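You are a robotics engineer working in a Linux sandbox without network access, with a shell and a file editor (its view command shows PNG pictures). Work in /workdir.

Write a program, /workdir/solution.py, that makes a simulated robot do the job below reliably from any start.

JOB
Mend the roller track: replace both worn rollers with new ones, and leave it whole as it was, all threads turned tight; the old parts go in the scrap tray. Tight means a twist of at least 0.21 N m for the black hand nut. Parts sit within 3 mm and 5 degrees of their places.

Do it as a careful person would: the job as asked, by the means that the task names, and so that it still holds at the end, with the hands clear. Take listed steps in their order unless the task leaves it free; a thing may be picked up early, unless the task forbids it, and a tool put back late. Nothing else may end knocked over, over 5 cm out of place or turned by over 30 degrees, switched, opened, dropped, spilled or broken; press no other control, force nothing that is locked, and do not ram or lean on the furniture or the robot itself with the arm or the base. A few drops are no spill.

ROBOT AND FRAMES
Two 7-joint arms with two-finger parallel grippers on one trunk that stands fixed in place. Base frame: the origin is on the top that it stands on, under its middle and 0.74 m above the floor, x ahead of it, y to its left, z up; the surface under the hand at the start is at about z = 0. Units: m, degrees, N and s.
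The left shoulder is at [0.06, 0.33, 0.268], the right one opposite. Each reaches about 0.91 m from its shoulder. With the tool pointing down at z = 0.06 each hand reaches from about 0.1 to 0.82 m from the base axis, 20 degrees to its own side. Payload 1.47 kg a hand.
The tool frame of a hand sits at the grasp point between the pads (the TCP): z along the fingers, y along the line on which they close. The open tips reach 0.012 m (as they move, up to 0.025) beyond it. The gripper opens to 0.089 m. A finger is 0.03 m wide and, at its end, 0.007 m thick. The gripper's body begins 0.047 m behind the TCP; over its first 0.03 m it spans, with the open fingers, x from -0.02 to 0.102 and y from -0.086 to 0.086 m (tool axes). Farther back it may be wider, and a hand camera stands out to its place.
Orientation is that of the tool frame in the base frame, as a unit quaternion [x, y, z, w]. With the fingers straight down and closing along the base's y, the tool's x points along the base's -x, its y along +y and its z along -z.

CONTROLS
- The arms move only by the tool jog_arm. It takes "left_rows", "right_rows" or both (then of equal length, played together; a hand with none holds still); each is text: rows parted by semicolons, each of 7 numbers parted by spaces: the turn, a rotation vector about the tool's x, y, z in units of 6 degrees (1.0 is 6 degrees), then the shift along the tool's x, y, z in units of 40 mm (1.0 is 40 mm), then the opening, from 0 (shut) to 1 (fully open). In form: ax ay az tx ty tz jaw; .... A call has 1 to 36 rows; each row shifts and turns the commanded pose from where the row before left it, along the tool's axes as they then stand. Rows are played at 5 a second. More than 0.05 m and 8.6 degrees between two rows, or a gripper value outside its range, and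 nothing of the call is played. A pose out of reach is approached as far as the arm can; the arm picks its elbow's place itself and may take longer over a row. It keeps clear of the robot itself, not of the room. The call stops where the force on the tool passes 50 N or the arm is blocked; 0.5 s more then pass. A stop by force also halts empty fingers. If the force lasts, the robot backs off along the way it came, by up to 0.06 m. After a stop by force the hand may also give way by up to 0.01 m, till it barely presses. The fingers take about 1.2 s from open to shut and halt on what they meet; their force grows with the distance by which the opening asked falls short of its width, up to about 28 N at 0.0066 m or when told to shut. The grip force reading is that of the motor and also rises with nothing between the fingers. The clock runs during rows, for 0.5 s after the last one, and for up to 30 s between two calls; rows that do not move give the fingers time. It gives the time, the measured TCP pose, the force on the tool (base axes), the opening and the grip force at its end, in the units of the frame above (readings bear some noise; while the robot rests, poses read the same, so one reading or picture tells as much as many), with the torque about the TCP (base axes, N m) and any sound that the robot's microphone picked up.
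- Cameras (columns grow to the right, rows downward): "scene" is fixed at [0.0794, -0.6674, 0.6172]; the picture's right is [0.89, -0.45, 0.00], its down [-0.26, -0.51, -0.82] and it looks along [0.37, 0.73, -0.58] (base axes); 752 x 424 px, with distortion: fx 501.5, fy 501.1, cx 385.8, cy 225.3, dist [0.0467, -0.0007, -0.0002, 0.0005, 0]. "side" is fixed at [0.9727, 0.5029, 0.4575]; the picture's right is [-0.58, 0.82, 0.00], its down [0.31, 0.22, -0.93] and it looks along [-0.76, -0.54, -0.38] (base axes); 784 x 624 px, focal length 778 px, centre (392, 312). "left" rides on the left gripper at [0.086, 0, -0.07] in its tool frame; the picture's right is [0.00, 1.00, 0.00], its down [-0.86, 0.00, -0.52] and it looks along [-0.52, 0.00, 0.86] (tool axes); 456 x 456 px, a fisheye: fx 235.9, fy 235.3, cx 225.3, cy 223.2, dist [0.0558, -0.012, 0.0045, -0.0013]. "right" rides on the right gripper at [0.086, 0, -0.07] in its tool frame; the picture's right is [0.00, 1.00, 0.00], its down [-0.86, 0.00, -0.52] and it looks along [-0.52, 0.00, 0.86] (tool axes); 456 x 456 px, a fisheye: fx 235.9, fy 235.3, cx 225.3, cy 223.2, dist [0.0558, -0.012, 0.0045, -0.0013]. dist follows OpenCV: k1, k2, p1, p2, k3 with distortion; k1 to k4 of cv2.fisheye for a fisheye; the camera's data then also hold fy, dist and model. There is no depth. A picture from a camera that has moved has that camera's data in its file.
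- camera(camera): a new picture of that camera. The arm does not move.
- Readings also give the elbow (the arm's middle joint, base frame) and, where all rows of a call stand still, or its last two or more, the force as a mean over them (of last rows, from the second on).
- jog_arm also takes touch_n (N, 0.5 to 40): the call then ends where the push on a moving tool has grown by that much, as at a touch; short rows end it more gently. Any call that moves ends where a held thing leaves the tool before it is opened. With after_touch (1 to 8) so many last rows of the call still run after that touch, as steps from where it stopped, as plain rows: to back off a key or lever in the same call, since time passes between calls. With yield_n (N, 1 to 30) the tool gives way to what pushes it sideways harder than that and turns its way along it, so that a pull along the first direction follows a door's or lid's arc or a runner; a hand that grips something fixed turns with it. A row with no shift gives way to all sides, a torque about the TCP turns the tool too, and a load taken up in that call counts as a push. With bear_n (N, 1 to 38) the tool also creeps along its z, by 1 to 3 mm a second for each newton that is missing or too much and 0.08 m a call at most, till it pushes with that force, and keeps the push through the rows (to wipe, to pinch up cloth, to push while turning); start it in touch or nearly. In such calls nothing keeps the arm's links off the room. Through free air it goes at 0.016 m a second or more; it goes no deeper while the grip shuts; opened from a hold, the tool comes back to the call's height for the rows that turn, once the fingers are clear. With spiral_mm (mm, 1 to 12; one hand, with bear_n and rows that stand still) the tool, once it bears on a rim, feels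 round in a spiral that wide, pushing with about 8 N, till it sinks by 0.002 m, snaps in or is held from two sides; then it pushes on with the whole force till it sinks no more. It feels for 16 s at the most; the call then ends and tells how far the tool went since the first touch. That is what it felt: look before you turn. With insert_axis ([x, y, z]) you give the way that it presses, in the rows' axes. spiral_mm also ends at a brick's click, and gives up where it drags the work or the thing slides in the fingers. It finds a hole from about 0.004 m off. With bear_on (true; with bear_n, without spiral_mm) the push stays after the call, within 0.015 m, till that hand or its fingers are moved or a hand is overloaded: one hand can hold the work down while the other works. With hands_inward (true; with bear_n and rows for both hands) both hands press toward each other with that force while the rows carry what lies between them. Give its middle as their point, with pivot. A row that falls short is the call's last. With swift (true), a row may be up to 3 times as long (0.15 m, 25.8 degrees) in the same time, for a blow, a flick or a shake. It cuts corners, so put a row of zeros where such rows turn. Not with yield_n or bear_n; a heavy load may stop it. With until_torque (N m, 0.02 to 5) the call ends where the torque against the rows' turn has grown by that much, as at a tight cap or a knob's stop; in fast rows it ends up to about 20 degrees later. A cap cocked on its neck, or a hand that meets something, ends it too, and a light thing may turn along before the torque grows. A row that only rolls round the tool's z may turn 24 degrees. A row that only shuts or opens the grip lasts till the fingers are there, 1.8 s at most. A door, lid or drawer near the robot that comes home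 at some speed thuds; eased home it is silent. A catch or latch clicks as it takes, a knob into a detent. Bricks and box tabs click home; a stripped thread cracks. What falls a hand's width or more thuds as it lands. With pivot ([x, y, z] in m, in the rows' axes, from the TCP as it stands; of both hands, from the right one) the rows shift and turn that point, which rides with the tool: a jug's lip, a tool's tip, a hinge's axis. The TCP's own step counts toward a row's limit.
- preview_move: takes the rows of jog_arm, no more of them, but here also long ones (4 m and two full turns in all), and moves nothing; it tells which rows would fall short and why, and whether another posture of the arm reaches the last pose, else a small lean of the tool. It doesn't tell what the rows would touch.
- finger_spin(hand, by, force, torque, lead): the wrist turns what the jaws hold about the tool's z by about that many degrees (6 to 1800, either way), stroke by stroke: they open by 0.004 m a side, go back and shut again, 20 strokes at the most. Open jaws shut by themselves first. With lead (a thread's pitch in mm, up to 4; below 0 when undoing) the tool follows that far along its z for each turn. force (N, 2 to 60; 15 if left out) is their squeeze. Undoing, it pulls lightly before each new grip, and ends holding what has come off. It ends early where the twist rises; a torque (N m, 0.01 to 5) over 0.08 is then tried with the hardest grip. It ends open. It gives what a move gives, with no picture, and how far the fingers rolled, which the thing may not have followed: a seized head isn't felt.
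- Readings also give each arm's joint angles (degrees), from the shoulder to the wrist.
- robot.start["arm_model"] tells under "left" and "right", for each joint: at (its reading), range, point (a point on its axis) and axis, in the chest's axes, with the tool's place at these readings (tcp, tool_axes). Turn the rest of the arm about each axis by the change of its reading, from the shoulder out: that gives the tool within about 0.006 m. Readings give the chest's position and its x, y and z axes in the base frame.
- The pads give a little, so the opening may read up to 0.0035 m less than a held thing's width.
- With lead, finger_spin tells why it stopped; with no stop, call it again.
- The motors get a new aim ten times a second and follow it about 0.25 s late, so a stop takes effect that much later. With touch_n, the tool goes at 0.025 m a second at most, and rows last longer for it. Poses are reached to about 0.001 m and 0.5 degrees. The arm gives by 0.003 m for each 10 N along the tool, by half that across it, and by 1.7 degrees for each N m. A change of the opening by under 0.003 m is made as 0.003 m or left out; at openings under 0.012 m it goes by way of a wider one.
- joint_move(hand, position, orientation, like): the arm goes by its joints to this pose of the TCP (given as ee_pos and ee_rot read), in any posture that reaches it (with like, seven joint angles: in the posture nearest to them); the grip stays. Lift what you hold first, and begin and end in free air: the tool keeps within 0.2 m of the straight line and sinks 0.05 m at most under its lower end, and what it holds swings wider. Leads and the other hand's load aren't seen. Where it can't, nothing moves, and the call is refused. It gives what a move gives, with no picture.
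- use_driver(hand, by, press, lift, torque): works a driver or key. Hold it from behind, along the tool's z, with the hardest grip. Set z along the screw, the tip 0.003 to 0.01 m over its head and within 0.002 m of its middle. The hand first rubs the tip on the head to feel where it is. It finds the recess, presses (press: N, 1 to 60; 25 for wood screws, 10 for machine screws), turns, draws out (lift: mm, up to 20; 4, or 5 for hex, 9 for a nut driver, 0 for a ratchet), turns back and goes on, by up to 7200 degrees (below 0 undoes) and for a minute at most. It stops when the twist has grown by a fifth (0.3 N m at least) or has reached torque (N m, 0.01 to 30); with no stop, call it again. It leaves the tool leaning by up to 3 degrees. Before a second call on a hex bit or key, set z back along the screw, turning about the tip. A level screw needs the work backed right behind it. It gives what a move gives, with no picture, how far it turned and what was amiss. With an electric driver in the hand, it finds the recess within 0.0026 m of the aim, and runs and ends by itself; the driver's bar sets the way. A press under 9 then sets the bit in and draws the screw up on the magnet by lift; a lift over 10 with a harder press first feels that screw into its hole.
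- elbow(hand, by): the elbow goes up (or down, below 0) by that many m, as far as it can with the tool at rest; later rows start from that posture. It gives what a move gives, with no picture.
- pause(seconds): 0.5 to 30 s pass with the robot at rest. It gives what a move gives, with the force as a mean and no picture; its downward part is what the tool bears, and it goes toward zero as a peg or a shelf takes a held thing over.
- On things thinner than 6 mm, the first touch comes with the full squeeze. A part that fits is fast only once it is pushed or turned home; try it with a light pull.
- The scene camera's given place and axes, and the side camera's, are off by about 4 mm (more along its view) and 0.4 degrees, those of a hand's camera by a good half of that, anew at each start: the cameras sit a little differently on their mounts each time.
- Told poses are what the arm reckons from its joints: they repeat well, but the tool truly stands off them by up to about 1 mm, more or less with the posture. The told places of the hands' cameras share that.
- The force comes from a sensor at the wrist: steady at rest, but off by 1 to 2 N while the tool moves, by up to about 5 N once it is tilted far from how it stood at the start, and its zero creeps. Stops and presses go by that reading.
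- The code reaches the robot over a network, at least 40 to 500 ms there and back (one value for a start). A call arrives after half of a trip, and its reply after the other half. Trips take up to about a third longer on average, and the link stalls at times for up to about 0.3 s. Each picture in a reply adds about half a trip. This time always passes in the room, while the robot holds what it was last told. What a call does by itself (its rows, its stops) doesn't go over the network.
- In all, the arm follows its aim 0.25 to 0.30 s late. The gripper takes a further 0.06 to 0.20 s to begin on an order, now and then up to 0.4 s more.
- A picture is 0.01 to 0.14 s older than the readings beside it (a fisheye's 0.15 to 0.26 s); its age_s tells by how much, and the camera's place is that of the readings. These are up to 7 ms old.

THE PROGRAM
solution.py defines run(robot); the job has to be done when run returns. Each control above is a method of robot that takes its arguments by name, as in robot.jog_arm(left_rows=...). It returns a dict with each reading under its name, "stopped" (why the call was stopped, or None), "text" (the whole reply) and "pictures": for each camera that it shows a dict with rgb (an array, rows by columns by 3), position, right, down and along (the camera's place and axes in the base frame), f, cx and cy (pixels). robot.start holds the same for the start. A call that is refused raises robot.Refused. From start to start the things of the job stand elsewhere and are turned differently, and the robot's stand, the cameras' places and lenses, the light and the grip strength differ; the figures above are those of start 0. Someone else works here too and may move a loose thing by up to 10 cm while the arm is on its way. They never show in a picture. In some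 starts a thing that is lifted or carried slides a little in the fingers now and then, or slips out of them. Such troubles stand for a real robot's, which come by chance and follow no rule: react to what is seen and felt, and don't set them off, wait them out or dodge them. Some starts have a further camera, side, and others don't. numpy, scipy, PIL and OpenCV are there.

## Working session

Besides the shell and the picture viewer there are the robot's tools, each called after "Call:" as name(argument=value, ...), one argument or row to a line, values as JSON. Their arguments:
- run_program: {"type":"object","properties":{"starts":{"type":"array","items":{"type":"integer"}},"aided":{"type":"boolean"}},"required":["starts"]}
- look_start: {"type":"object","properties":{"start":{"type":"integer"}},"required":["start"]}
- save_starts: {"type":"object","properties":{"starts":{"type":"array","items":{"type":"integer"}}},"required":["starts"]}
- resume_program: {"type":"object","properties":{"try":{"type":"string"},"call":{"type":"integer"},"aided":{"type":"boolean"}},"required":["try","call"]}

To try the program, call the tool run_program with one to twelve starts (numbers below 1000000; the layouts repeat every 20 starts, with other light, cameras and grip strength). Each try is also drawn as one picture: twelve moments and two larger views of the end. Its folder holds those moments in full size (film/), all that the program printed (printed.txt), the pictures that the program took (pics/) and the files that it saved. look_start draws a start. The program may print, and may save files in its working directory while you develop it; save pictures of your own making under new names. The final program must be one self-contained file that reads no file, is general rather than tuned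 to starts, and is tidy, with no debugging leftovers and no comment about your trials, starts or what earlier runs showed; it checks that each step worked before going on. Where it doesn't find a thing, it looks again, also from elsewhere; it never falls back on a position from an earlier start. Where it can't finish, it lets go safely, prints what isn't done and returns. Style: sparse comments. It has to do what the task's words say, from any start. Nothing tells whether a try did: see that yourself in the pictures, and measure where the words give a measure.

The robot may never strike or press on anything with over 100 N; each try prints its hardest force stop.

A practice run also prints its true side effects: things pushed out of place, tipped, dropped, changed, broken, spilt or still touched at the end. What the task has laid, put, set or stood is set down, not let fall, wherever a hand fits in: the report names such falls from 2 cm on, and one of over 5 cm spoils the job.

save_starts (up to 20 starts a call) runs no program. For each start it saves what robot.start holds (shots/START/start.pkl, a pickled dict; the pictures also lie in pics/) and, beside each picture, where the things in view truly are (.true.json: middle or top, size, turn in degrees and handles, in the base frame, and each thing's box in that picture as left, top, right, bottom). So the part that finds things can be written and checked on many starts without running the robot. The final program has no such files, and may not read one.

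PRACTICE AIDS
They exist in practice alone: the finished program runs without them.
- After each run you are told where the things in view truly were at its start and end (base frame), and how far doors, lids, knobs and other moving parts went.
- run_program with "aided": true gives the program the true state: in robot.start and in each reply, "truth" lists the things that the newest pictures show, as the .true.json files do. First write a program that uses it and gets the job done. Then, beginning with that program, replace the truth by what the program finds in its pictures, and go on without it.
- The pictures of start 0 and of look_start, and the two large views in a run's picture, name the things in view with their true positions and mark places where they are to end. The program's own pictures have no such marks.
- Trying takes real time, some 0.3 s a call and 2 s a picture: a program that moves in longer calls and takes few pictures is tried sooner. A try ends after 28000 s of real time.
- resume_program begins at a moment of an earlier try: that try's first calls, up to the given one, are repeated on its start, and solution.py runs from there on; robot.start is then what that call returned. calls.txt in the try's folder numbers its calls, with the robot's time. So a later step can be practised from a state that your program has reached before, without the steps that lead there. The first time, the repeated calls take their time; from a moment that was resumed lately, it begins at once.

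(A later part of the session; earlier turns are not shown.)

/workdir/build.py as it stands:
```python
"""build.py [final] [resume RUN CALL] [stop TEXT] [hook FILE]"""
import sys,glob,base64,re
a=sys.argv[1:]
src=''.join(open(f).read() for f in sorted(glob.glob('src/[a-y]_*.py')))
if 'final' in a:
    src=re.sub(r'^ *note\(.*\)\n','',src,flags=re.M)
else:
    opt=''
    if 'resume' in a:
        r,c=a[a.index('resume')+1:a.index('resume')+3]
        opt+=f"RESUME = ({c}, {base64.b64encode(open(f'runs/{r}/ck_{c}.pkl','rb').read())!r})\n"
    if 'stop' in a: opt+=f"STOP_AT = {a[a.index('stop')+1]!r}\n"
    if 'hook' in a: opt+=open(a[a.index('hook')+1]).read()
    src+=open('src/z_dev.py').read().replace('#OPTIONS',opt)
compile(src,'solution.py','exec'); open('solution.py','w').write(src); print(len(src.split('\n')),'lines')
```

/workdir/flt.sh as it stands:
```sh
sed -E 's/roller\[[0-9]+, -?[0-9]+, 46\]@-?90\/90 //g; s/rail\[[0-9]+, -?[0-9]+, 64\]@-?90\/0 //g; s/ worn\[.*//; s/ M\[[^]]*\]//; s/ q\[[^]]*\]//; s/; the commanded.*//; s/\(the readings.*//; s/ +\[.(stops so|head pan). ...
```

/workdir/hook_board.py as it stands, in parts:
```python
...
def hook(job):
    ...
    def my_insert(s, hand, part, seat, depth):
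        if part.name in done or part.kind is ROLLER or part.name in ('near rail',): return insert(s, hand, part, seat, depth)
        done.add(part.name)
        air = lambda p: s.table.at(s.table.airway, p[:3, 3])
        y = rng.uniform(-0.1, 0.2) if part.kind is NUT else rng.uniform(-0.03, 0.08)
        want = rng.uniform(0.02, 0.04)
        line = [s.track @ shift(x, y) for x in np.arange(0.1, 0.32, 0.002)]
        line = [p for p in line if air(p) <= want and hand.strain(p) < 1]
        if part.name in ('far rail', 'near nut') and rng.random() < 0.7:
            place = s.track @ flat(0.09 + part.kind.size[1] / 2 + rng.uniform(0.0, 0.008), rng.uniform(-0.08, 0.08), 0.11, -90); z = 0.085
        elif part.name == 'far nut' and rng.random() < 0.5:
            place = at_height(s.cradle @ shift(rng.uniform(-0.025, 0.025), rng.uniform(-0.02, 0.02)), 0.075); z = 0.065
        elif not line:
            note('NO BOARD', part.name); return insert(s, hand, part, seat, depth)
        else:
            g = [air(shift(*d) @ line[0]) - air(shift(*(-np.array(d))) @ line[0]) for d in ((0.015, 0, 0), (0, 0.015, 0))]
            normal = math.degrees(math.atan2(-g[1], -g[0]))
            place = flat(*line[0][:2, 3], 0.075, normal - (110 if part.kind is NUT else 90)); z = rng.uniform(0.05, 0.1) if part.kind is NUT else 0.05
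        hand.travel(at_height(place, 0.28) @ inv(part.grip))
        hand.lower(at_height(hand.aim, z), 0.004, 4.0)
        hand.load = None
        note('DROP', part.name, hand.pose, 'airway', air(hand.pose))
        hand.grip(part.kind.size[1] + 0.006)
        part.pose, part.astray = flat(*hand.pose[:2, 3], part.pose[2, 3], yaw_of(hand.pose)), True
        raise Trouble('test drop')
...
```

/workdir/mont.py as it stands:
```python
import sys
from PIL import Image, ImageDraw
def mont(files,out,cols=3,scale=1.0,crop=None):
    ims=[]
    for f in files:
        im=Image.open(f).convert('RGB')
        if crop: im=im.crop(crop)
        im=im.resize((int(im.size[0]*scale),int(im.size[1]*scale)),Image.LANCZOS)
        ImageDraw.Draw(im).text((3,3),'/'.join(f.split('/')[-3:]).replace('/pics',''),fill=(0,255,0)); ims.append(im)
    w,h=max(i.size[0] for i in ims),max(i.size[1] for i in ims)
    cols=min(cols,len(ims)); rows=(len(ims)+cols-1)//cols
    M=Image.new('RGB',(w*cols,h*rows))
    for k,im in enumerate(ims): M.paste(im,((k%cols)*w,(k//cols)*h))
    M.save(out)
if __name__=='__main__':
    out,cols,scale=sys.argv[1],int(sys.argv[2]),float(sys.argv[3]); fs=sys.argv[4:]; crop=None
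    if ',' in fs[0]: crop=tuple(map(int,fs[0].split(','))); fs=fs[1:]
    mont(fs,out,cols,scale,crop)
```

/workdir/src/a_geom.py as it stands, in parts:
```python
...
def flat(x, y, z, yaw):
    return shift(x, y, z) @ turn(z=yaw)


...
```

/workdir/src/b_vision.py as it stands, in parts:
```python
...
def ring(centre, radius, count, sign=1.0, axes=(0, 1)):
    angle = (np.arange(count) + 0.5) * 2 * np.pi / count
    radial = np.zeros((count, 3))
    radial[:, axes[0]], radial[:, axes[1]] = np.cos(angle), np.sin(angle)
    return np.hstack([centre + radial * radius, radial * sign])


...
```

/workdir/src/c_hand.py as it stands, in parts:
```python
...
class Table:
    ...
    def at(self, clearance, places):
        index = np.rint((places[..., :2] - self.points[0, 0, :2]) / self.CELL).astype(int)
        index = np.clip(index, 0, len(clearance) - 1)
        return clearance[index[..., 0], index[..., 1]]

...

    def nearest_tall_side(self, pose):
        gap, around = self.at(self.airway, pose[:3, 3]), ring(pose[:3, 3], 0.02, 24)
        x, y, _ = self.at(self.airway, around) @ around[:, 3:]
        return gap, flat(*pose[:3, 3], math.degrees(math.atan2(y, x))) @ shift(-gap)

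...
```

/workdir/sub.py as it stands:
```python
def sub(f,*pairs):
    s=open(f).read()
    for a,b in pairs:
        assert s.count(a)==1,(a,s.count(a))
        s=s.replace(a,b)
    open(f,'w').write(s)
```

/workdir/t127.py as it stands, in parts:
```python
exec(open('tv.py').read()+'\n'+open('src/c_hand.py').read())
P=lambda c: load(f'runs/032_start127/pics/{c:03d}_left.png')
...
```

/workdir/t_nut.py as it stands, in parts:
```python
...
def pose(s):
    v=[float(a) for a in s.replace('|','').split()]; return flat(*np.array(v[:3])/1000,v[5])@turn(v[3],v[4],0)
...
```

```bash
cd /workdir; python3 - <<'E'
from sub import sub
sub('src/c_hand.py',
('''    def nearest_tall_side(self, pose):
        gap, around = self.at(self.airway, pose[:3, 3]), ring(pose[:3, 3], 0.02, 24)
''','''    def nearest_tall_side(self, pose):
        """As nearest_side, for the tall things, which get a wider berth."""
        gap, around = self.at(self.airway, pose[:3, 3]) - 0.014, ring(pose[:3, 3], 0.02, 24)
'''))
sub('hook_board.py',
(" or part.name in ('near rail',): return",": return"),
("""        if part.name in ('far rail', 'near nut') and rng.random() < 0.7:""",
"""        if part.name == 'near rail' or part.name == 'near nut' and rng.random() < 0.4:
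            place = s.track @ flat(-0.09 - part.kind.size[1] / 2 - rng.uniform(0.0, 0.008), rng.uniform(-0.02, 0.08), 0.11, -90); z = 0.085
        elif part.name in ('far rail', 'near nut') and rng.random() < 0.7:"""))
E
python3 build.py hook hook_board.py
```

```text
1352 lines
```

Call:
run_program(
  starts=[46,56,50,48,55,57],
  aided=true,
)

```text
start 46: the program ran to its end; ended at 1207 s after 432 calls; force stops 0; side effects: none; picture: runs/035_start46/film.png
truly, at the start (base frame, m): orange roller middle [0.33, 0.18, 0.046], turned -90.0 degrees; orange roller middle [0.242, 0.36, 0.025], turned -76.0 degrees; orange roller middle [0.33, 0.076, 0.046], turned -90.0 degrees; orange roller middle [0.257, 0.302, 0.025], turned -76.0 degrees; orange roller middle [0.33, -0.028, 0.046], turned -90.0 degrees; orange roller middle [0.33, -0.08, 0.046], turned -90.0 degrees; white guide rail middle [0.271, 0.05, 0.064], turned -90.0 degrees; white guide rail middle [0.389, 0.05, 0.064], turned -90.0 degrees; yellow sensor bridge middle [0.33, 0.05, 0.089], turned -90.0 degrees; black hand nut middle [0.271, 0.05, 0.094], turned -90.0 degrees; black hand nut middle [0.389, 0.05, 0.094], turned -90.0 degrees; worn roller middle [0.33, 0.128, 0.046], turned -90.0 degrees; worn roller middle [0.33, 0.024, 0.046], turned -90.0 degrees; scrap top [0.267, -0.23, 0.004], turned -96.0 degrees; leaflet middle [0.582, 0.021, 0.133], turned -92.0 degrees; roller cradle middle [0.25, 0.331, 0.014], turned -76.0 degrees
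truly, at the end (base frame, m): orange roller middle [0.33, 0.18, 0.046], turned -90.0 degrees; orange roller middle [0.33, 0.024, 0.046], turned -90.0 degrees; orange roller middle [0.33, 0.076, 0.046], turned -90.0 degrees; orange roller middle [0.33, 0.128, 0.046], turned -90.0 degrees; orange roller middle [0.33, -0.028, 0.046], turned -90.0 degrees; orange roller middle [0.33, -0.08, 0.046], turned -90.0 degrees; white guide rail middle [0.271, 0.05, 0.064], turned -90.0 degrees; white guide rail middle [0.389, 0.05, 0.064], turned -90.0 degrees; yellow sensor bridge middle [0.456, 0.024, 0.016], turned 175.0 degrees; black hand nut middle [0.454, 0.606, 0.009], turned -90.0 degrees; black hand nut middle [0.47, 0.426, 0.009], turned -101.0 degrees; worn roller middle [0.271, -0.203, 0.018], turned -96.0 degrees; worn roller middle [0.264, -0.258, 0.018], turned -96.0 degrees; scrap top [0.267, -0.23, 0.004], turned -96.0 degrees; leaflet middle [0.584, 0.021, 0.133], turned -92.0 degrees; scrap tray middle [0.267, -0.23, 0.018], turned -96.0 degrees
While trying to fit the far rail: test drop
While trying to fit the far rail: the fingers do not get down to the far rail
While trying to fit the near rail: test drop
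While trying to fit the bridge: test drop
While trying to fit the bridge: the fingers do not get down to the bridge
While trying to fit the bridge: the fingers do not get down to the bridge
While trying to fit the bridge: the fingers do not get down to the bridge
While trying to fit the bridge: the fingers do not get down to the bridge
While trying to fit the bridge: the fingers do not get down to the bridge
Not done: fit the bridge; tighten the near nut; tighten the far nut; check the finished track

start 56: the program ran to its end; ended at 1193 s after 404 calls; force stops 0; side effects: none; picture: runs/035_start56/film.png
truly, at the start (base frame, m): orange roller middle [0.28, 0.23, 0.046], turned -90.0 degrees; orange roller middle [0.369, 0.405, 0.025], turned -82.0 degrees; orange roller middle [0.28, 0.126, 0.046], turned -90.0 degrees; orange roller middle [0.377, 0.345, 0.025], turned -82.0 degrees; orange roller middle [0.28, 0.022, 0.046], turned -90.0 degrees; orange roller middle [0.28, -0.03, 0.046], turned -90.0 degrees; white guide rail middle [0.221, 0.1, 0.064], turned -90.0 degrees; white guide rail middle [0.339, 0.1, 0.064], turned -90.0 degrees; yellow sensor bridge middle [0.28, 0.1, 0.089], turned -90.0 degrees; black hand nut middle [0.221, 0.1, 0.094], turned -90.0 degrees; black hand nut middle [0.339, 0.1, 0.094], turned -90.0 degrees; worn roller middle [0.28, 0.178, 0.046], turned -90.0 degrees; worn roller middle [0.28, 0.074, 0.046], turned -90.0 degrees; scrap top [0.28, -0.167, 0.004], turned -76.0 degrees; leaflet middle [0.529, 0.027, 0.133], turned -90.0 degrees; scrap tray middle [0.28, -0.167, 0.018], turned -76.0 degrees
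truly, at the end (base frame, m): orange roller middle [0.28, 0.23, 0.046], turned -90.0 degrees; orange roller middle [0.28, 0.074, 0.046], turned -90.0 degrees; orange roller middle [0.28, 0.126, 0.046], turned -90.0 degrees; orange roller middle [0.28, 0.178, 0.046], turned -90.0 degrees; orange roller middle [0.28, 0.022, 0.046], turned -90.0 degrees; orange roller middle [0.28, -0.03, 0.046], turned -90.0 degrees; white guide rail middle [0.221, 0.101, 0.064], turned -90.0 degrees; white guide rail middle [0.339, 0.1, 0.064], turned -90.0 degrees; yellow sensor bridge middle [0.408, 0.169, 0.016], turned -180.0 degrees; black hand nut middle [0.11, 0.634, 0.009], turned -70.0 degrees; black hand nut middle [0.425, 0.56, 0.009], turned -111.0 degrees; worn roller middle [0.274, -0.139, 0.018], turned -76.0 degrees; worn roller middle [0.287, -0.194, 0.018], turned -77.0 degrees; scrap top [0.28, -0.167, 0.004], turned -76.0 degrees; leaflet middle [0.533, 0.025, 0.133], turned -91.0 degrees; roller cradle middle [0.373, 0.375, 0.014], turned -82.0 degrees
While trying to fit the far rail: test drop
While trying to fit the near rail: test drop
While trying to fit the bridge: test drop
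While trying to fit the bridge: the fingers do not get down to the bridge
While trying to fit the bridge: the fingers do not get down to the bridge
While trying to fit the bridge: the fingers do not get down to the bridge
While trying to fit the bridge: the fingers do not get down to the bridge
While trying to fit the bridge: the fingers do not get down to the bridge
Not done: fit the bridge; tighten the near nut; tighten the far nut; check the finished track

start 50: the program ran to its end; ended at 1957 s after 596 calls; force stops 0; side effects: none; picture: runs/035_start50/film.png
truly, at the start (base frame, m): orange roller middle [0.38, 0.18, 0.046], turned -90.0 degrees; orange roller middle [0.372, 0.358, 0.025], turned -69.0 degrees; orange roller middle [0.38, 0.076, 0.046], turned -90.0 degrees; orange roller middle [0.394, 0.302, 0.025], turned -69.0 degrees; orange roller middle [0.38, -0.028, 0.046], turned -90.0 degrees; orange roller middle [0.38, -0.08, 0.046], turned -90.0 degrees; white guide rail middle [0.321, 0.05, 0.064], turned -90.0 degrees; white guide rail middle [0.439, 0.05, 0.064], turned -90.0 degrees; yellow sensor bridge middle [0.38, 0.05, 0.089], turned -90.0 degrees; black hand nut middle [0.321, 0.05, 0.094], turned -90.0 degrees; black hand nut middle [0.439, 0.05, 0.094], turned -90.0 degrees; worn roller middle [0.38, 0.128, 0.046], turned -90.0 degrees; worn roller middle [0.38, 0.024, 0.046], turned -90.0 degrees; scrap top [0.421, -0.225, 0.004], turned -107.0 degrees; scrap tray middle [0.421, -0.225, 0.018], turned -107.0 degrees; roller cradle middle [0.383, 0.33, 0.014], turned -69.0 degrees
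truly, at the end (base frame, m): orange roller middle [0.38, 0.18, 0.046], turned -90.0 degrees; orange roller middle [0.38, 0.024, 0.046], turned -90.0 degrees; orange roller middle [0.38, 0.076, 0.046], turned -90.0 degrees; orange roller middle [0.381, 0.128, 0.046], turned -90.0 degrees; orange roller middle [0.38, -0.028, 0.046], turned -90.0 degrees; orange roller middle [0.38, -0.08, 0.046], turned -90.0 degrees; white guide rail middle [0.321, 0.049, 0.064], turned -90.0 degrees; white guide rail middle [0.439, 0.05, 0.064], turned -90.0 degrees; yellow sensor bridge middle [0.379, 0.051, 0.089], turned -90.0 degrees; black hand nut middle [0.321, 0.05, 0.094], turned 4.0 degrees; black hand nut middle [0.439, 0.05, 0.094], turned -88.0 degrees; worn roller middle [0.434, -0.199, 0.018], turned -107.0 degrees; worn roller middle [0.419, -0.252, 0.018], turned -107.0 degrees; scrap top [0.421, -0.225, 0.004], turned -107.0 degrees; roller cradle middle [0.384, 0.33, 0.014], turned -69.0 degrees
While trying to fit the far rail: test drop
While trying to fit the near rail: test drop
While trying to fit the bridge: test drop
While trying to fit the bridge: the fingers do not get down to the bridge
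While trying to tighten the near nut: test drop
While trying to tighten the far nut: test drop
The track is mended.

start 48: the program ran to its end; ended at 1890 s after 594 calls; force stops 0; side effects: none; picture: runs/035_start48/film.png
truly, at the start (base frame, m): orange roller middle [0.43, 0.18, 0.046], turned -90.0 degrees; orange roller middle [0.515, 0.352, 0.025], turned -116.0 degrees; orange roller middle [0.43, 0.076, 0.046], turned -90.0 degrees; orange roller middle [0.489, 0.298, 0.025], turned -116.0 degrees; orange roller middle [0.43, -0.028, 0.046], turned -90.0 degrees; orange roller middle [0.43, -0.08, 0.046], turned -90.0 degrees; white guide rail middle [0.371, 0.05, 0.064], turned -90.0 degrees; white guide rail middle [0.489, 0.05, 0.064], turned -90.0 degrees; yellow sensor bridge middle [0.43, 0.05, 0.089], turned -90.0 degrees; black hand nut middle [0.371, 0.05, 0.094], turned -90.0 degrees; black hand nut middle [0.489, 0.05, 0.094], turned -90.0 degrees; worn roller middle [0.43, 0.128, 0.046], turned -90.0 degrees; worn roller middle [0.43, 0.024, 0.046], turned -90.0 degrees; scrap top [0.424, -0.263, 0.004], turned -71.0 degrees; scrap tray middle [0.424, -0.263, 0.018], turned -71.0 degrees; roller cradle middle [0.502, 0.325, 0.014], turned -116.0 degrees
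truly, at the end (base frame, m): orange roller middle [0.43, 0.18, 0.046], turned -90.0 degrees; orange roller middle [0.431, 0.024, 0.046], turned -90.0 degrees; orange roller middle [0.43, 0.076, 0.046], turned -90.0 degrees; orange roller middle [0.43, 0.128, 0.046], turned -90.0 degrees; orange roller middle [0.43, -0.028, 0.046], turned -90.0 degrees; orange roller middle [0.43, -0.08, 0.046], turned -90.0 degrees; white guide rail middle [0.371, 0.05, 0.064], turned -90.0 degrees; white guide rail middle [0.489, 0.05, 0.064], turned -90.0 degrees; yellow sensor bridge middle [0.431, 0.05, 0.089], turned -89.0 degrees; black hand nut middle [0.371, 0.05, 0.094], turned -23.0 degrees; black hand nut middle [0.489, 0.05, 0.094], turned -141.0 degrees; worn roller middle [0.414, -0.235, 0.018], turned -71.0 degrees; worn roller middle [0.432, -0.289, 0.018], turned -71.0 degrees; scrap top [0.424, -0.263, 0.004], turned -71.0 degrees
While trying to take off the near rail: the near rail has slipped out of the fingers
While trying to fit the far rail: test drop
While trying to fit the near rail: the near rail has slipped out of the fingers
While trying to fit the bridge: test drop
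While trying to fit the bridge: the fingers do not get down to the bridge
While trying to tighten the near nut: test drop
While trying to tighten the far nut: test drop
The track is mended.

start 55: the program ran to its end; ended at 1746 s after 537 calls; force stops 0; side effects: none; picture: runs/035_start55/film.png
truly, at the start (base frame, m): orange roller middle [0.43, 0.33, 0.046], turned -90.0 degrees; orange roller middle [0.446, 0.547, 0.025], turned -85.0 degrees; orange roller middle [0.43, 0.226, 0.046], turned -90.0 degrees; orange roller middle [0.451, 0.488, 0.025], turned -85.0 degrees; orange roller middle [0.43, 0.122, 0.046], turned -90.0 degrees; orange roller middle [0.43, 0.07, 0.046], turned -90.0 degrees; white guide rail middle [0.371, 0.2, 0.064], turned -90.0 degrees; white guide rail middle [0.489, 0.2, 0.064], turned -90.0 degrees; yellow sensor bridge middle [0.43, 0.2, 0.089], turned -90.0 degrees; black hand nut middle [0.371, 0.2, 0.094], turned -90.0 degrees; black hand nut middle [0.489, 0.2, 0.094], turned -90.0 degrees; worn roller middle [0.43, 0.278, 0.046], turned -90.0 degrees; worn roller middle [0.43, 0.174, 0.046], turned -90.0 degrees; scrap top [0.439, -0.084, 0.004], turned -93.0 degrees; roller cradle middle [0.449, 0.517, 0.014], turned -85.0 degrees; scrap tray middle [0.439, -0.084, 0.018], turned -93.0 degrees
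truly, at the end (base frame, m): orange roller middle [0.43, 0.33, 0.046], turned -90.0 degrees; orange roller middle [0.431, 0.174, 0.046], turned -90.0 degrees; orange roller middle [0.43, 0.226, 0.046], turned -90.0 degrees; orange roller middle [0.43, 0.278, 0.046], turned -90.0 degrees; orange roller middle [0.43, 0.122, 0.046], turned -90.0 degrees; orange roller middle [0.43, 0.07, 0.046], turned -90.0 degrees; white guide rail middle [0.37, 0.199, 0.064], turned -90.0 degrees; white guide rail middle [0.489, 0.2, 0.064], turned -90.0 degrees; yellow sensor bridge middle [0.431, 0.2, 0.089], turned -90.0 degrees; black hand nut middle [0.371, 0.2, 0.094], turned 168.0 degrees; black hand nut middle [0.489, 0.2, 0.094], turned -140.0 degrees; worn roller middle [0.441, -0.057, 0.018], turned -92.0 degrees; worn roller middle [0.438, -0.112, 0.018], turned -93.0 degrees; scrap top [0.439, -0.084, 0.004], turned -93.0 degrees; roller cradle middle [0.449, 0.517, 0.014], turned -85.0 degrees
While trying to fit the far rail: test drop
While trying to fit the near rail: test drop
While trying to fit the bridge: test drop
While trying to fit the bridge: the fingers do not get down to the bridge
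While trying to tighten the near nut: test drop
While trying to tighten the far nut: test drop
The track is mended.

start 57: the program ran to its end; ended at 2036 s after 604 calls; force stops 0; side effects: none; picture: runs/035_start57/film.png
truly, at the start (base frame, m): orange roller middle [0.38, 0.23, 0.046], turned -90.0 degrees; orange roller middle [0.373, 0.421, 0.025], turned -101.0 degrees; orange roller middle [0.38, 0.126, 0.046], turned -90.0 degrees; orange roller middle [0.362, 0.362, 0.025], turned -101.0 degrees; orange roller middle [0.38, 0.022, 0.046], turned -90.0 degrees; orange roller middle [0.38, -0.03, 0.046], turned -90.0 degrees; white guide rail middle [0.321, 0.1, 0.064], turned -90.0 degrees; white guide rail middle [0.439, 0.1, 0.064], turned -90.0 degrees; yellow sensor bridge middle [0.38, 0.1, 0.089], turned -90.0 degrees; black hand nut middle [0.321, 0.1, 0.094], turned -90.0 degrees; black hand nut middle [0.439, 0.1, 0.094], turned -90.0 degrees; worn roller middle [0.38, 0.178, 0.046], turned -90.0 degrees; worn roller middle [0.38, 0.074, 0.046], turned -90.0 degrees; scrap top [0.415, -0.202, 0.004], turned -92.0 degrees; roller cradle middle [0.368, 0.391, 0.014], turned -101.0 degrees; scrap tray middle [0.415, -0.202, 0.018], turned -92.0 degrees
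truly, at the end (base frame, m): orange roller middle [0.38, 0.23, 0.046], turned -90.0 degrees; orange roller middle [0.38, 0.074, 0.046], turned -90.0 degrees; orange roller middle [0.38, 0.126, 0.046], turned -90.0 degrees; orange roller middle [0.38, 0.178, 0.046], turned -90.0 degrees; orange roller middle [0.38, 0.022, 0.046], turned -90.0 degrees; orange roller middle [0.38, -0.03, 0.046], turned -90.0 degrees; white guide rail middle [0.321, 0.101, 0.064], turned -90.0 degrees; white guide rail middle [0.439, 0.1, 0.064], turned -90.0 degrees; yellow sensor bridge middle [0.381, 0.1, 0.089], turned -90.0 degrees; black hand nut middle [0.321, 0.1, 0.094], turned -162.0 degrees; black hand nut middle [0.439, 0.1, 0.094], turned -166.0 degrees; worn roller middle [0.416, -0.174, 0.018], turned -92.0 degrees; worn roller middle [0.414, -0.23, 0.018], turned -92.0 degrees; scrap top [0.415, -0.202, 0.004], turned -92.0 degrees; roller cradle middle [0.368, 0.391, 0.014], turned -101.0 degrees
While trying to fit the far rail: test drop
While trying to fit the near rail: the near rail has slipped out of the fingers
While trying to fit the near rail: test drop
While trying to fit the near rail: the near rail has slipped out of the fingers
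While trying to fit the bridge: test drop
While trying to fit the bridge: the fingers do not get down to the bridge
While trying to fit the bridge: the fingers do not get down to the bridge
While trying to tighten the near nut: test drop
While trying to tighten the far nut: test drop
The track is mended.
```

```bash
cd /workdir; for s in 46 56; do echo == $s; sh flt.sh 035_start$s | sed -n '/DROP bridge/,$p' | grep -E '^##|TOUCH|bear' | grep -vE 'STEP|TROUBLE' | cut -c1-170 | head -22; done; grep -E 'TOUCH' runs/035_start46/log.txt | tail -4 | cut -c1-150; F=$(ls runs/035_start46/pics/*left.png | tail -1); python3 mont.py my/m.png 2 1.3 $F $(ls runs/035_start56/pics/*left.png | tail -1)
```

```text
== 46
## DROP bridge <464.9 27.0 50.1 | -0.2 0.3 -90.2> airway 0.030
## locate bridge [0.156 0.032] <464.2 26.6 0.8 | 0.0 2.6 -90.6> <464.1 26.1 3.8 | 0.0 0.9 -90.5> 0.995
381 [1095] l jog_ar 33,touch_n=4.0 <464.2 25.6 49.9 | 0.0 1.0 -90.0> F[-0.6, 0.5, 1.2] w0.0499 g0  TOUCH
## locate bridge [0.156 0.032] <464.1 26.1 3.8 | 0.0 0.9 -90.5> <464.0 27.1 3.3 | 0.0 0.9 -90.5> 0.990
## draw out bridge <464.0 27.1 3.3 | 0.0 0.9 -90.5> <449.0 27.1 3.3 | 0.0 0.9 -90.5>
393 [1121] l jog_ar 8,touch_n=3.0 <463.8 -8.3 36.6 | -0.2 -0.0 180.0> F[-0.7, 0.7, 1.6] w0.0 g22  TOUCH
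394 [1122] l jog_ar 4,bear_n=6 <450.2 -8.3 36.6 | -0.0 0.3 180.0> F[1.3, 0.1, 5.3] w0.0 g23  
## locate bridge [0.156 0.032] <456.4 23.6 3.1 | -0.0 -0.1 -95.1> <456.4 24.0 4.1 | 0.0 0.3 -95.0> 0.976
407 [1156] l jog_ar 32,touch_n=4.0 <453.1 -26.2 38.0 | 0.2 0.0 -94.8> F[-0.3, 1.0, 1.8] w0.0407 g0  TOUCH
## locate bridge [0.156 0.032] <456.4 24.0 4.1 | 0.0 0.3 -95.0> <456.4 23.2 4.3 | 0.0 0.3 -95.1> 0.981
415 [1172] l jog_ar 33,touch_n=4.0 <461.2 73.0 33.5 | -0.0 0.3 -94.9> F[-0.3, 0.7, 1.1] w0.0407 g0  TOUCH
## locate bridge [0.156 0.032] <456.4 23.2 4.3 | 0.0 0.3 -95.1> <456.5 23.5 4.3 | 0.0 0.4 -95.1> 0.952
423 [1189] l jog_ar 33,touch_n=4.0 <457.6 23.4 34.4 | -0.1 0.2 -94.9> F[-0.4, 0.6, 1.4] w0.0407 g0  TOUCH
## locate bridge [0.156 0.032] <456.5 23.5 4.3 | 0.0 0.4 -95.1> <456.5 24.1 4.0 | 0.0 0.4 -95.1> 0.952
431 [1205] l jog_ar 33,touch_n=4.0 <453.4 -25.6 37.6 | 0.1 0.5 -95.2> F[0.2, 0.9, 2.0] w0.0407 g0  TOUCH
## END [fit the bridge]
== 56
## DROP bridge <408.3 168.3 50.3 | -0.2 0.2 -90.0> airway 0.035
## locate bridge [0.156 0.032] <408.7 168.3 0.6 | -0.0 2.2 -89.7> <408.4 167.8 4.0 | -0.0 0.6 -89.7> 0.976
371 [1125] l jog_ar 32,touch_n=4.0 <408.6 168.4 44.4 | 0.2 0.6 -89.8> F[-0.3, -1.1, -0.1] w0.0502 g0  TOUCH
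## locate bridge [0.156 0.032] <408.4 167.8 4.0 | -0.0 0.6 -89.7> <408.0 168.8 3.5 | -0.0 0.5 -89.7> 0.990
379 [1141] l jog_ar 33,touch_n=4.0 <408.8 118.0 36.3 | -0.3 0.6 -89.8> F[-0.6, -1.0, 0.1] w0.0409 g0  TOUCH
## locate bridge [0.156 0.032] <408.0 168.8 3.5 | -0.0 0.5 -89.7> <408.1 168.1 4.2 | -0.0 0.5 -89.7> 0.990
387 [1157] l jog_ar 32,touch_n=4.0 <408.8 219.0 33.9 | -0.2 0.6 -89.4> F[-0.4, -0.9, 0.6] w0.0409 g0  TOUCH
## locate bridge [0.156 0.032] <408.1 168.1 4.2 | -0.0 0.5 -89.7> <408.2 168.0 4.0 | -0.0 0.6 -89.7> 0.952
395 [1174] l jog_ar 33,touch_n=4.0 <409.6 168.0 33.4 | -0.2 0.5 -89.8> F[-0.4, -0.9, 0.0] w0.0409 g0  TOUCH
## locate bridge [0.156 0.032] <408.2 168.0 4.0 | -0.0 0.6 -89.7> <408.1 168.7 3.6 | -0.0 0.6 -89.7> 0.981
403 [1191] l jog_ar 33,touch_n=4.0 <409.3 118.2 33.4 | 0.0 0.6 -89.8> F[0.1, -0.4, 1.0] w0.0409 g0  TOUCH
## END [fit the bridge]
407 [1156] l jog_ar ft_rows=32,touch_n=4.0 <453.1 -26.2 38.0 | 0.2 0.0 -94.8> F[-0.3, 1.0, 1.8] M[-0.11, -0.03, 0.0] w0.0407 g0 q[ 29 114 -41] stopped
415 [1172] l jog_ar ft_rows=33,touch_n=4.0 <461.2 73.0 33.5 | -0.0 0.3 -94.9> F[-0.3, 0.7, 1.1] M[-0.09, -0.07, 0.03] w0.0407 g0 q[ 21 127 -53] stoppe
423 [1189] l jog_ar ft_rows=33,touch_n=4.0 <457.6 23.4 34.4 | -0.1 0.2 -94.9> F[-0.4, 0.6, 1.4] M[-0.05, -0.08, 0.03] w0.0407 g0 q[ 25 121 -47] stoppe
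431 [1205] l jog_ar ft_rows=33,touch_n=4.0 <453.4 -25.6 37.6 | 0.1 0.5 -95.2> F[0.2, 0.9, 2.0] M[-0.1, -0.01, 0.02] w0.0407 g0 q[ 30 114 -41] stopped 
```

View /workdir/my/m.png

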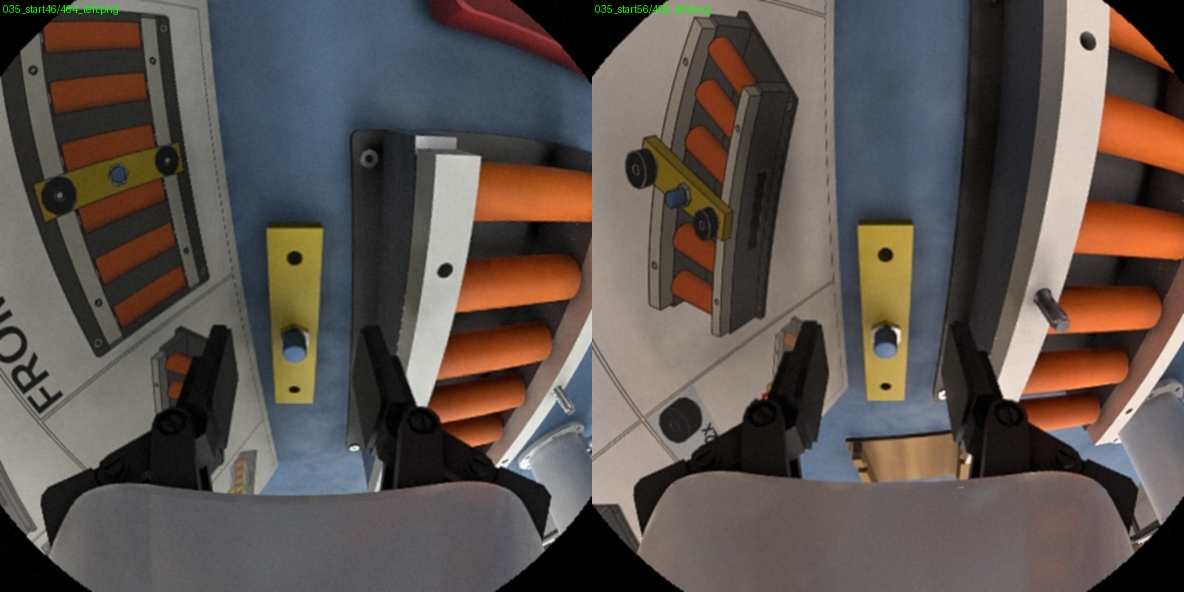

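```bash
cd /workdir; python3 build.py final; cp -r src old/src_ctx7; python3 -m pyflakes solution.py 2>/dev/null | head; awk 'length>120' solution.py | head; grep -nE 'note\(|truth|open\(|pickle' solution.py; diff old/final_ctx6.py solution.py
```

```text
1198 lines
453a454,459
>     def nearest_tall_side(self, pose):
>         """As nearest_side, for the tall things, which get a wider berth."""
>         gap, around = self.at(self.airway, pose[:3, 3]) - 0.014, ring(pose[:3, 3], 0.02, 24)
>         x, y, _ = self.at(self.airway, around) @ around[:, 3:]
>         return gap, flat(*pose[:3, 3], math.degrees(math.atan2(y, x))) @ shift(-gap)
> 
525a532,540
>     def facing(self, pose, freely):
>         """Turn a pose half round, or freely, where its fingers or camera would meet a tall thing."""
>         def room(turned):
>             clearance = self.table.at(self.table.airway, apply(turned, [*FINGERS, (0.06, 0, 0)]))
>             return min(0.015, *clearance) - (abs(self.wrist(turned)) > 160)
> 
>         turns = [0, 180] + (sorted(range(-165, 180, 15), key=abs) if freely else [])
>         return max((pose @ turn(z=yaw) for yaw in turns), key=room)
> 
836c851
<         return (hand.strain(pose) < 1.25 and self.table.at(self.table.airway, pose[:3, 3]) > 0.04
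---
>         return (hand.strain(pose) < 1.25 and self.table.at(self.table.airway, pose[:3, 3]) > 0.012
864a880,884
>     def nearest(self, pose):
>         things = (self.track, TRACK_SIZE), (self.cradle, CRADLE_SIZE), (self.tray, TRAY_SIZE)
>         sides = [nearest_side(pose, *thing) for thing in things] + [self.table.nearest_tall_side(pose)]
>         return min(sides, key=lambda near: near[0])
> 
867,870c887
<         things = [(self.track, TRACK_SIZE)]
<         if part.blocked:
<             things += [(self.cradle, CRADLE_SIZE), (self.tray, TRAY_SIZE)]
<         gap, side = min((nearest_side(pose, *thing) for thing in things), key=lambda near: near[0])
---
>         gap, side = self.nearest(pose) if part.blocked else nearest_side(pose, self.track, TRACK_SIZE)
882c899,900
<                 hand.travel(at_height(above, max(above[2, 3], CARRY_Z)) if views else above)
---
>                 clear = CARRY_Z if self.table.at(self.table.airway, pose[:3, 3]) > 0.11 else 0.26
>                 hand.travel(at_height(above, max(above[2, 3], min(clear, hand.ceiling(above)))) if views else above)
913,920c931,939
<         length = 0.065 - apply(inv(side), part.pose[:3, 3])[0]
<         crowded = self.table.under(self.low_things(), part.kind.size[1] / 2) | (self.table.airway < 0.035)
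<         for slant in (0, 1, -1):
<             away = shift(*side[:3, :2] @ (length, slant * length))
<             goal = away @ part.pose
<             if hand.strain(goal) < 0.92 and not self.table.at(crowded, apply(goal, spine(part.kind.size))).any():
<                 break
<         else:
---
>         def worth(move):
>             pose = move @ part.pose
>             fits = hand.strain(pose) < 0.92 and not self.table.at(crowded, apply(pose, spine(part.kind.size))).any()
>             return min(0.065, self.nearest(pose)[0]) - 0.2 * norm(move[:3, 3]) if fits else -1
> 
>         crowded = self.table.under(self.low_things(), part.kind.size[1] / 2) | (self.table.airway < 0.015)
>         away = max((shift(*side[:3, :2] @ (length, slant * length))
>                     for length in np.arange(0.01, 0.08, 0.005) for slant in (0, 1, -1)), key=worth)
>         if worth(away) < self.nearest(part.pose)[0] + 0.005:
921a941
>         goal = away @ part.pose
924,925c944
<         if abs(hand.wrist(press)) > 160 or self.table.at(self.table.airway, apply(away @ press, (0.1, 0, 0))) < 0.02:
<             press = press @ turn(z=180)
---
>         press = inv(away) @ hand.facing(away @ press, freely=True)
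943,944c962,963
<                     + 5 * max(0, abs(apart(middle @ shift(x), hand.base) - 0.44) - 0.25))
<         return middle @ shift(along, 0, kind.grip_z)
---
>                     + 5 * max(0, abs(apart(middle @ shift(x), hand.base) - 0.445) - 0.245))
>         return hand.facing(middle @ shift(along, 0, kind.grip_z), freely=kind.round)
949c968,969
<         hand.travel(self.hover(part, part.pose) @ grasp)
---
>         above = self.hover(part, part.pose) @ grasp
>         hand.travel(at_height(above, max(above[2, 3], hand.z)) if apart(hand.pose, above) < 0.025 else above)
953c973,975
<             if kind.round:
---
>             if kind.round and part.blocked % 2 and within(grasp, self.cradle, CRADLE_SIZE, 0):
>                 part.pose = flat(*part.pose[:3, 3], yaw_of(self.cradle))
>             elif kind.round:
```

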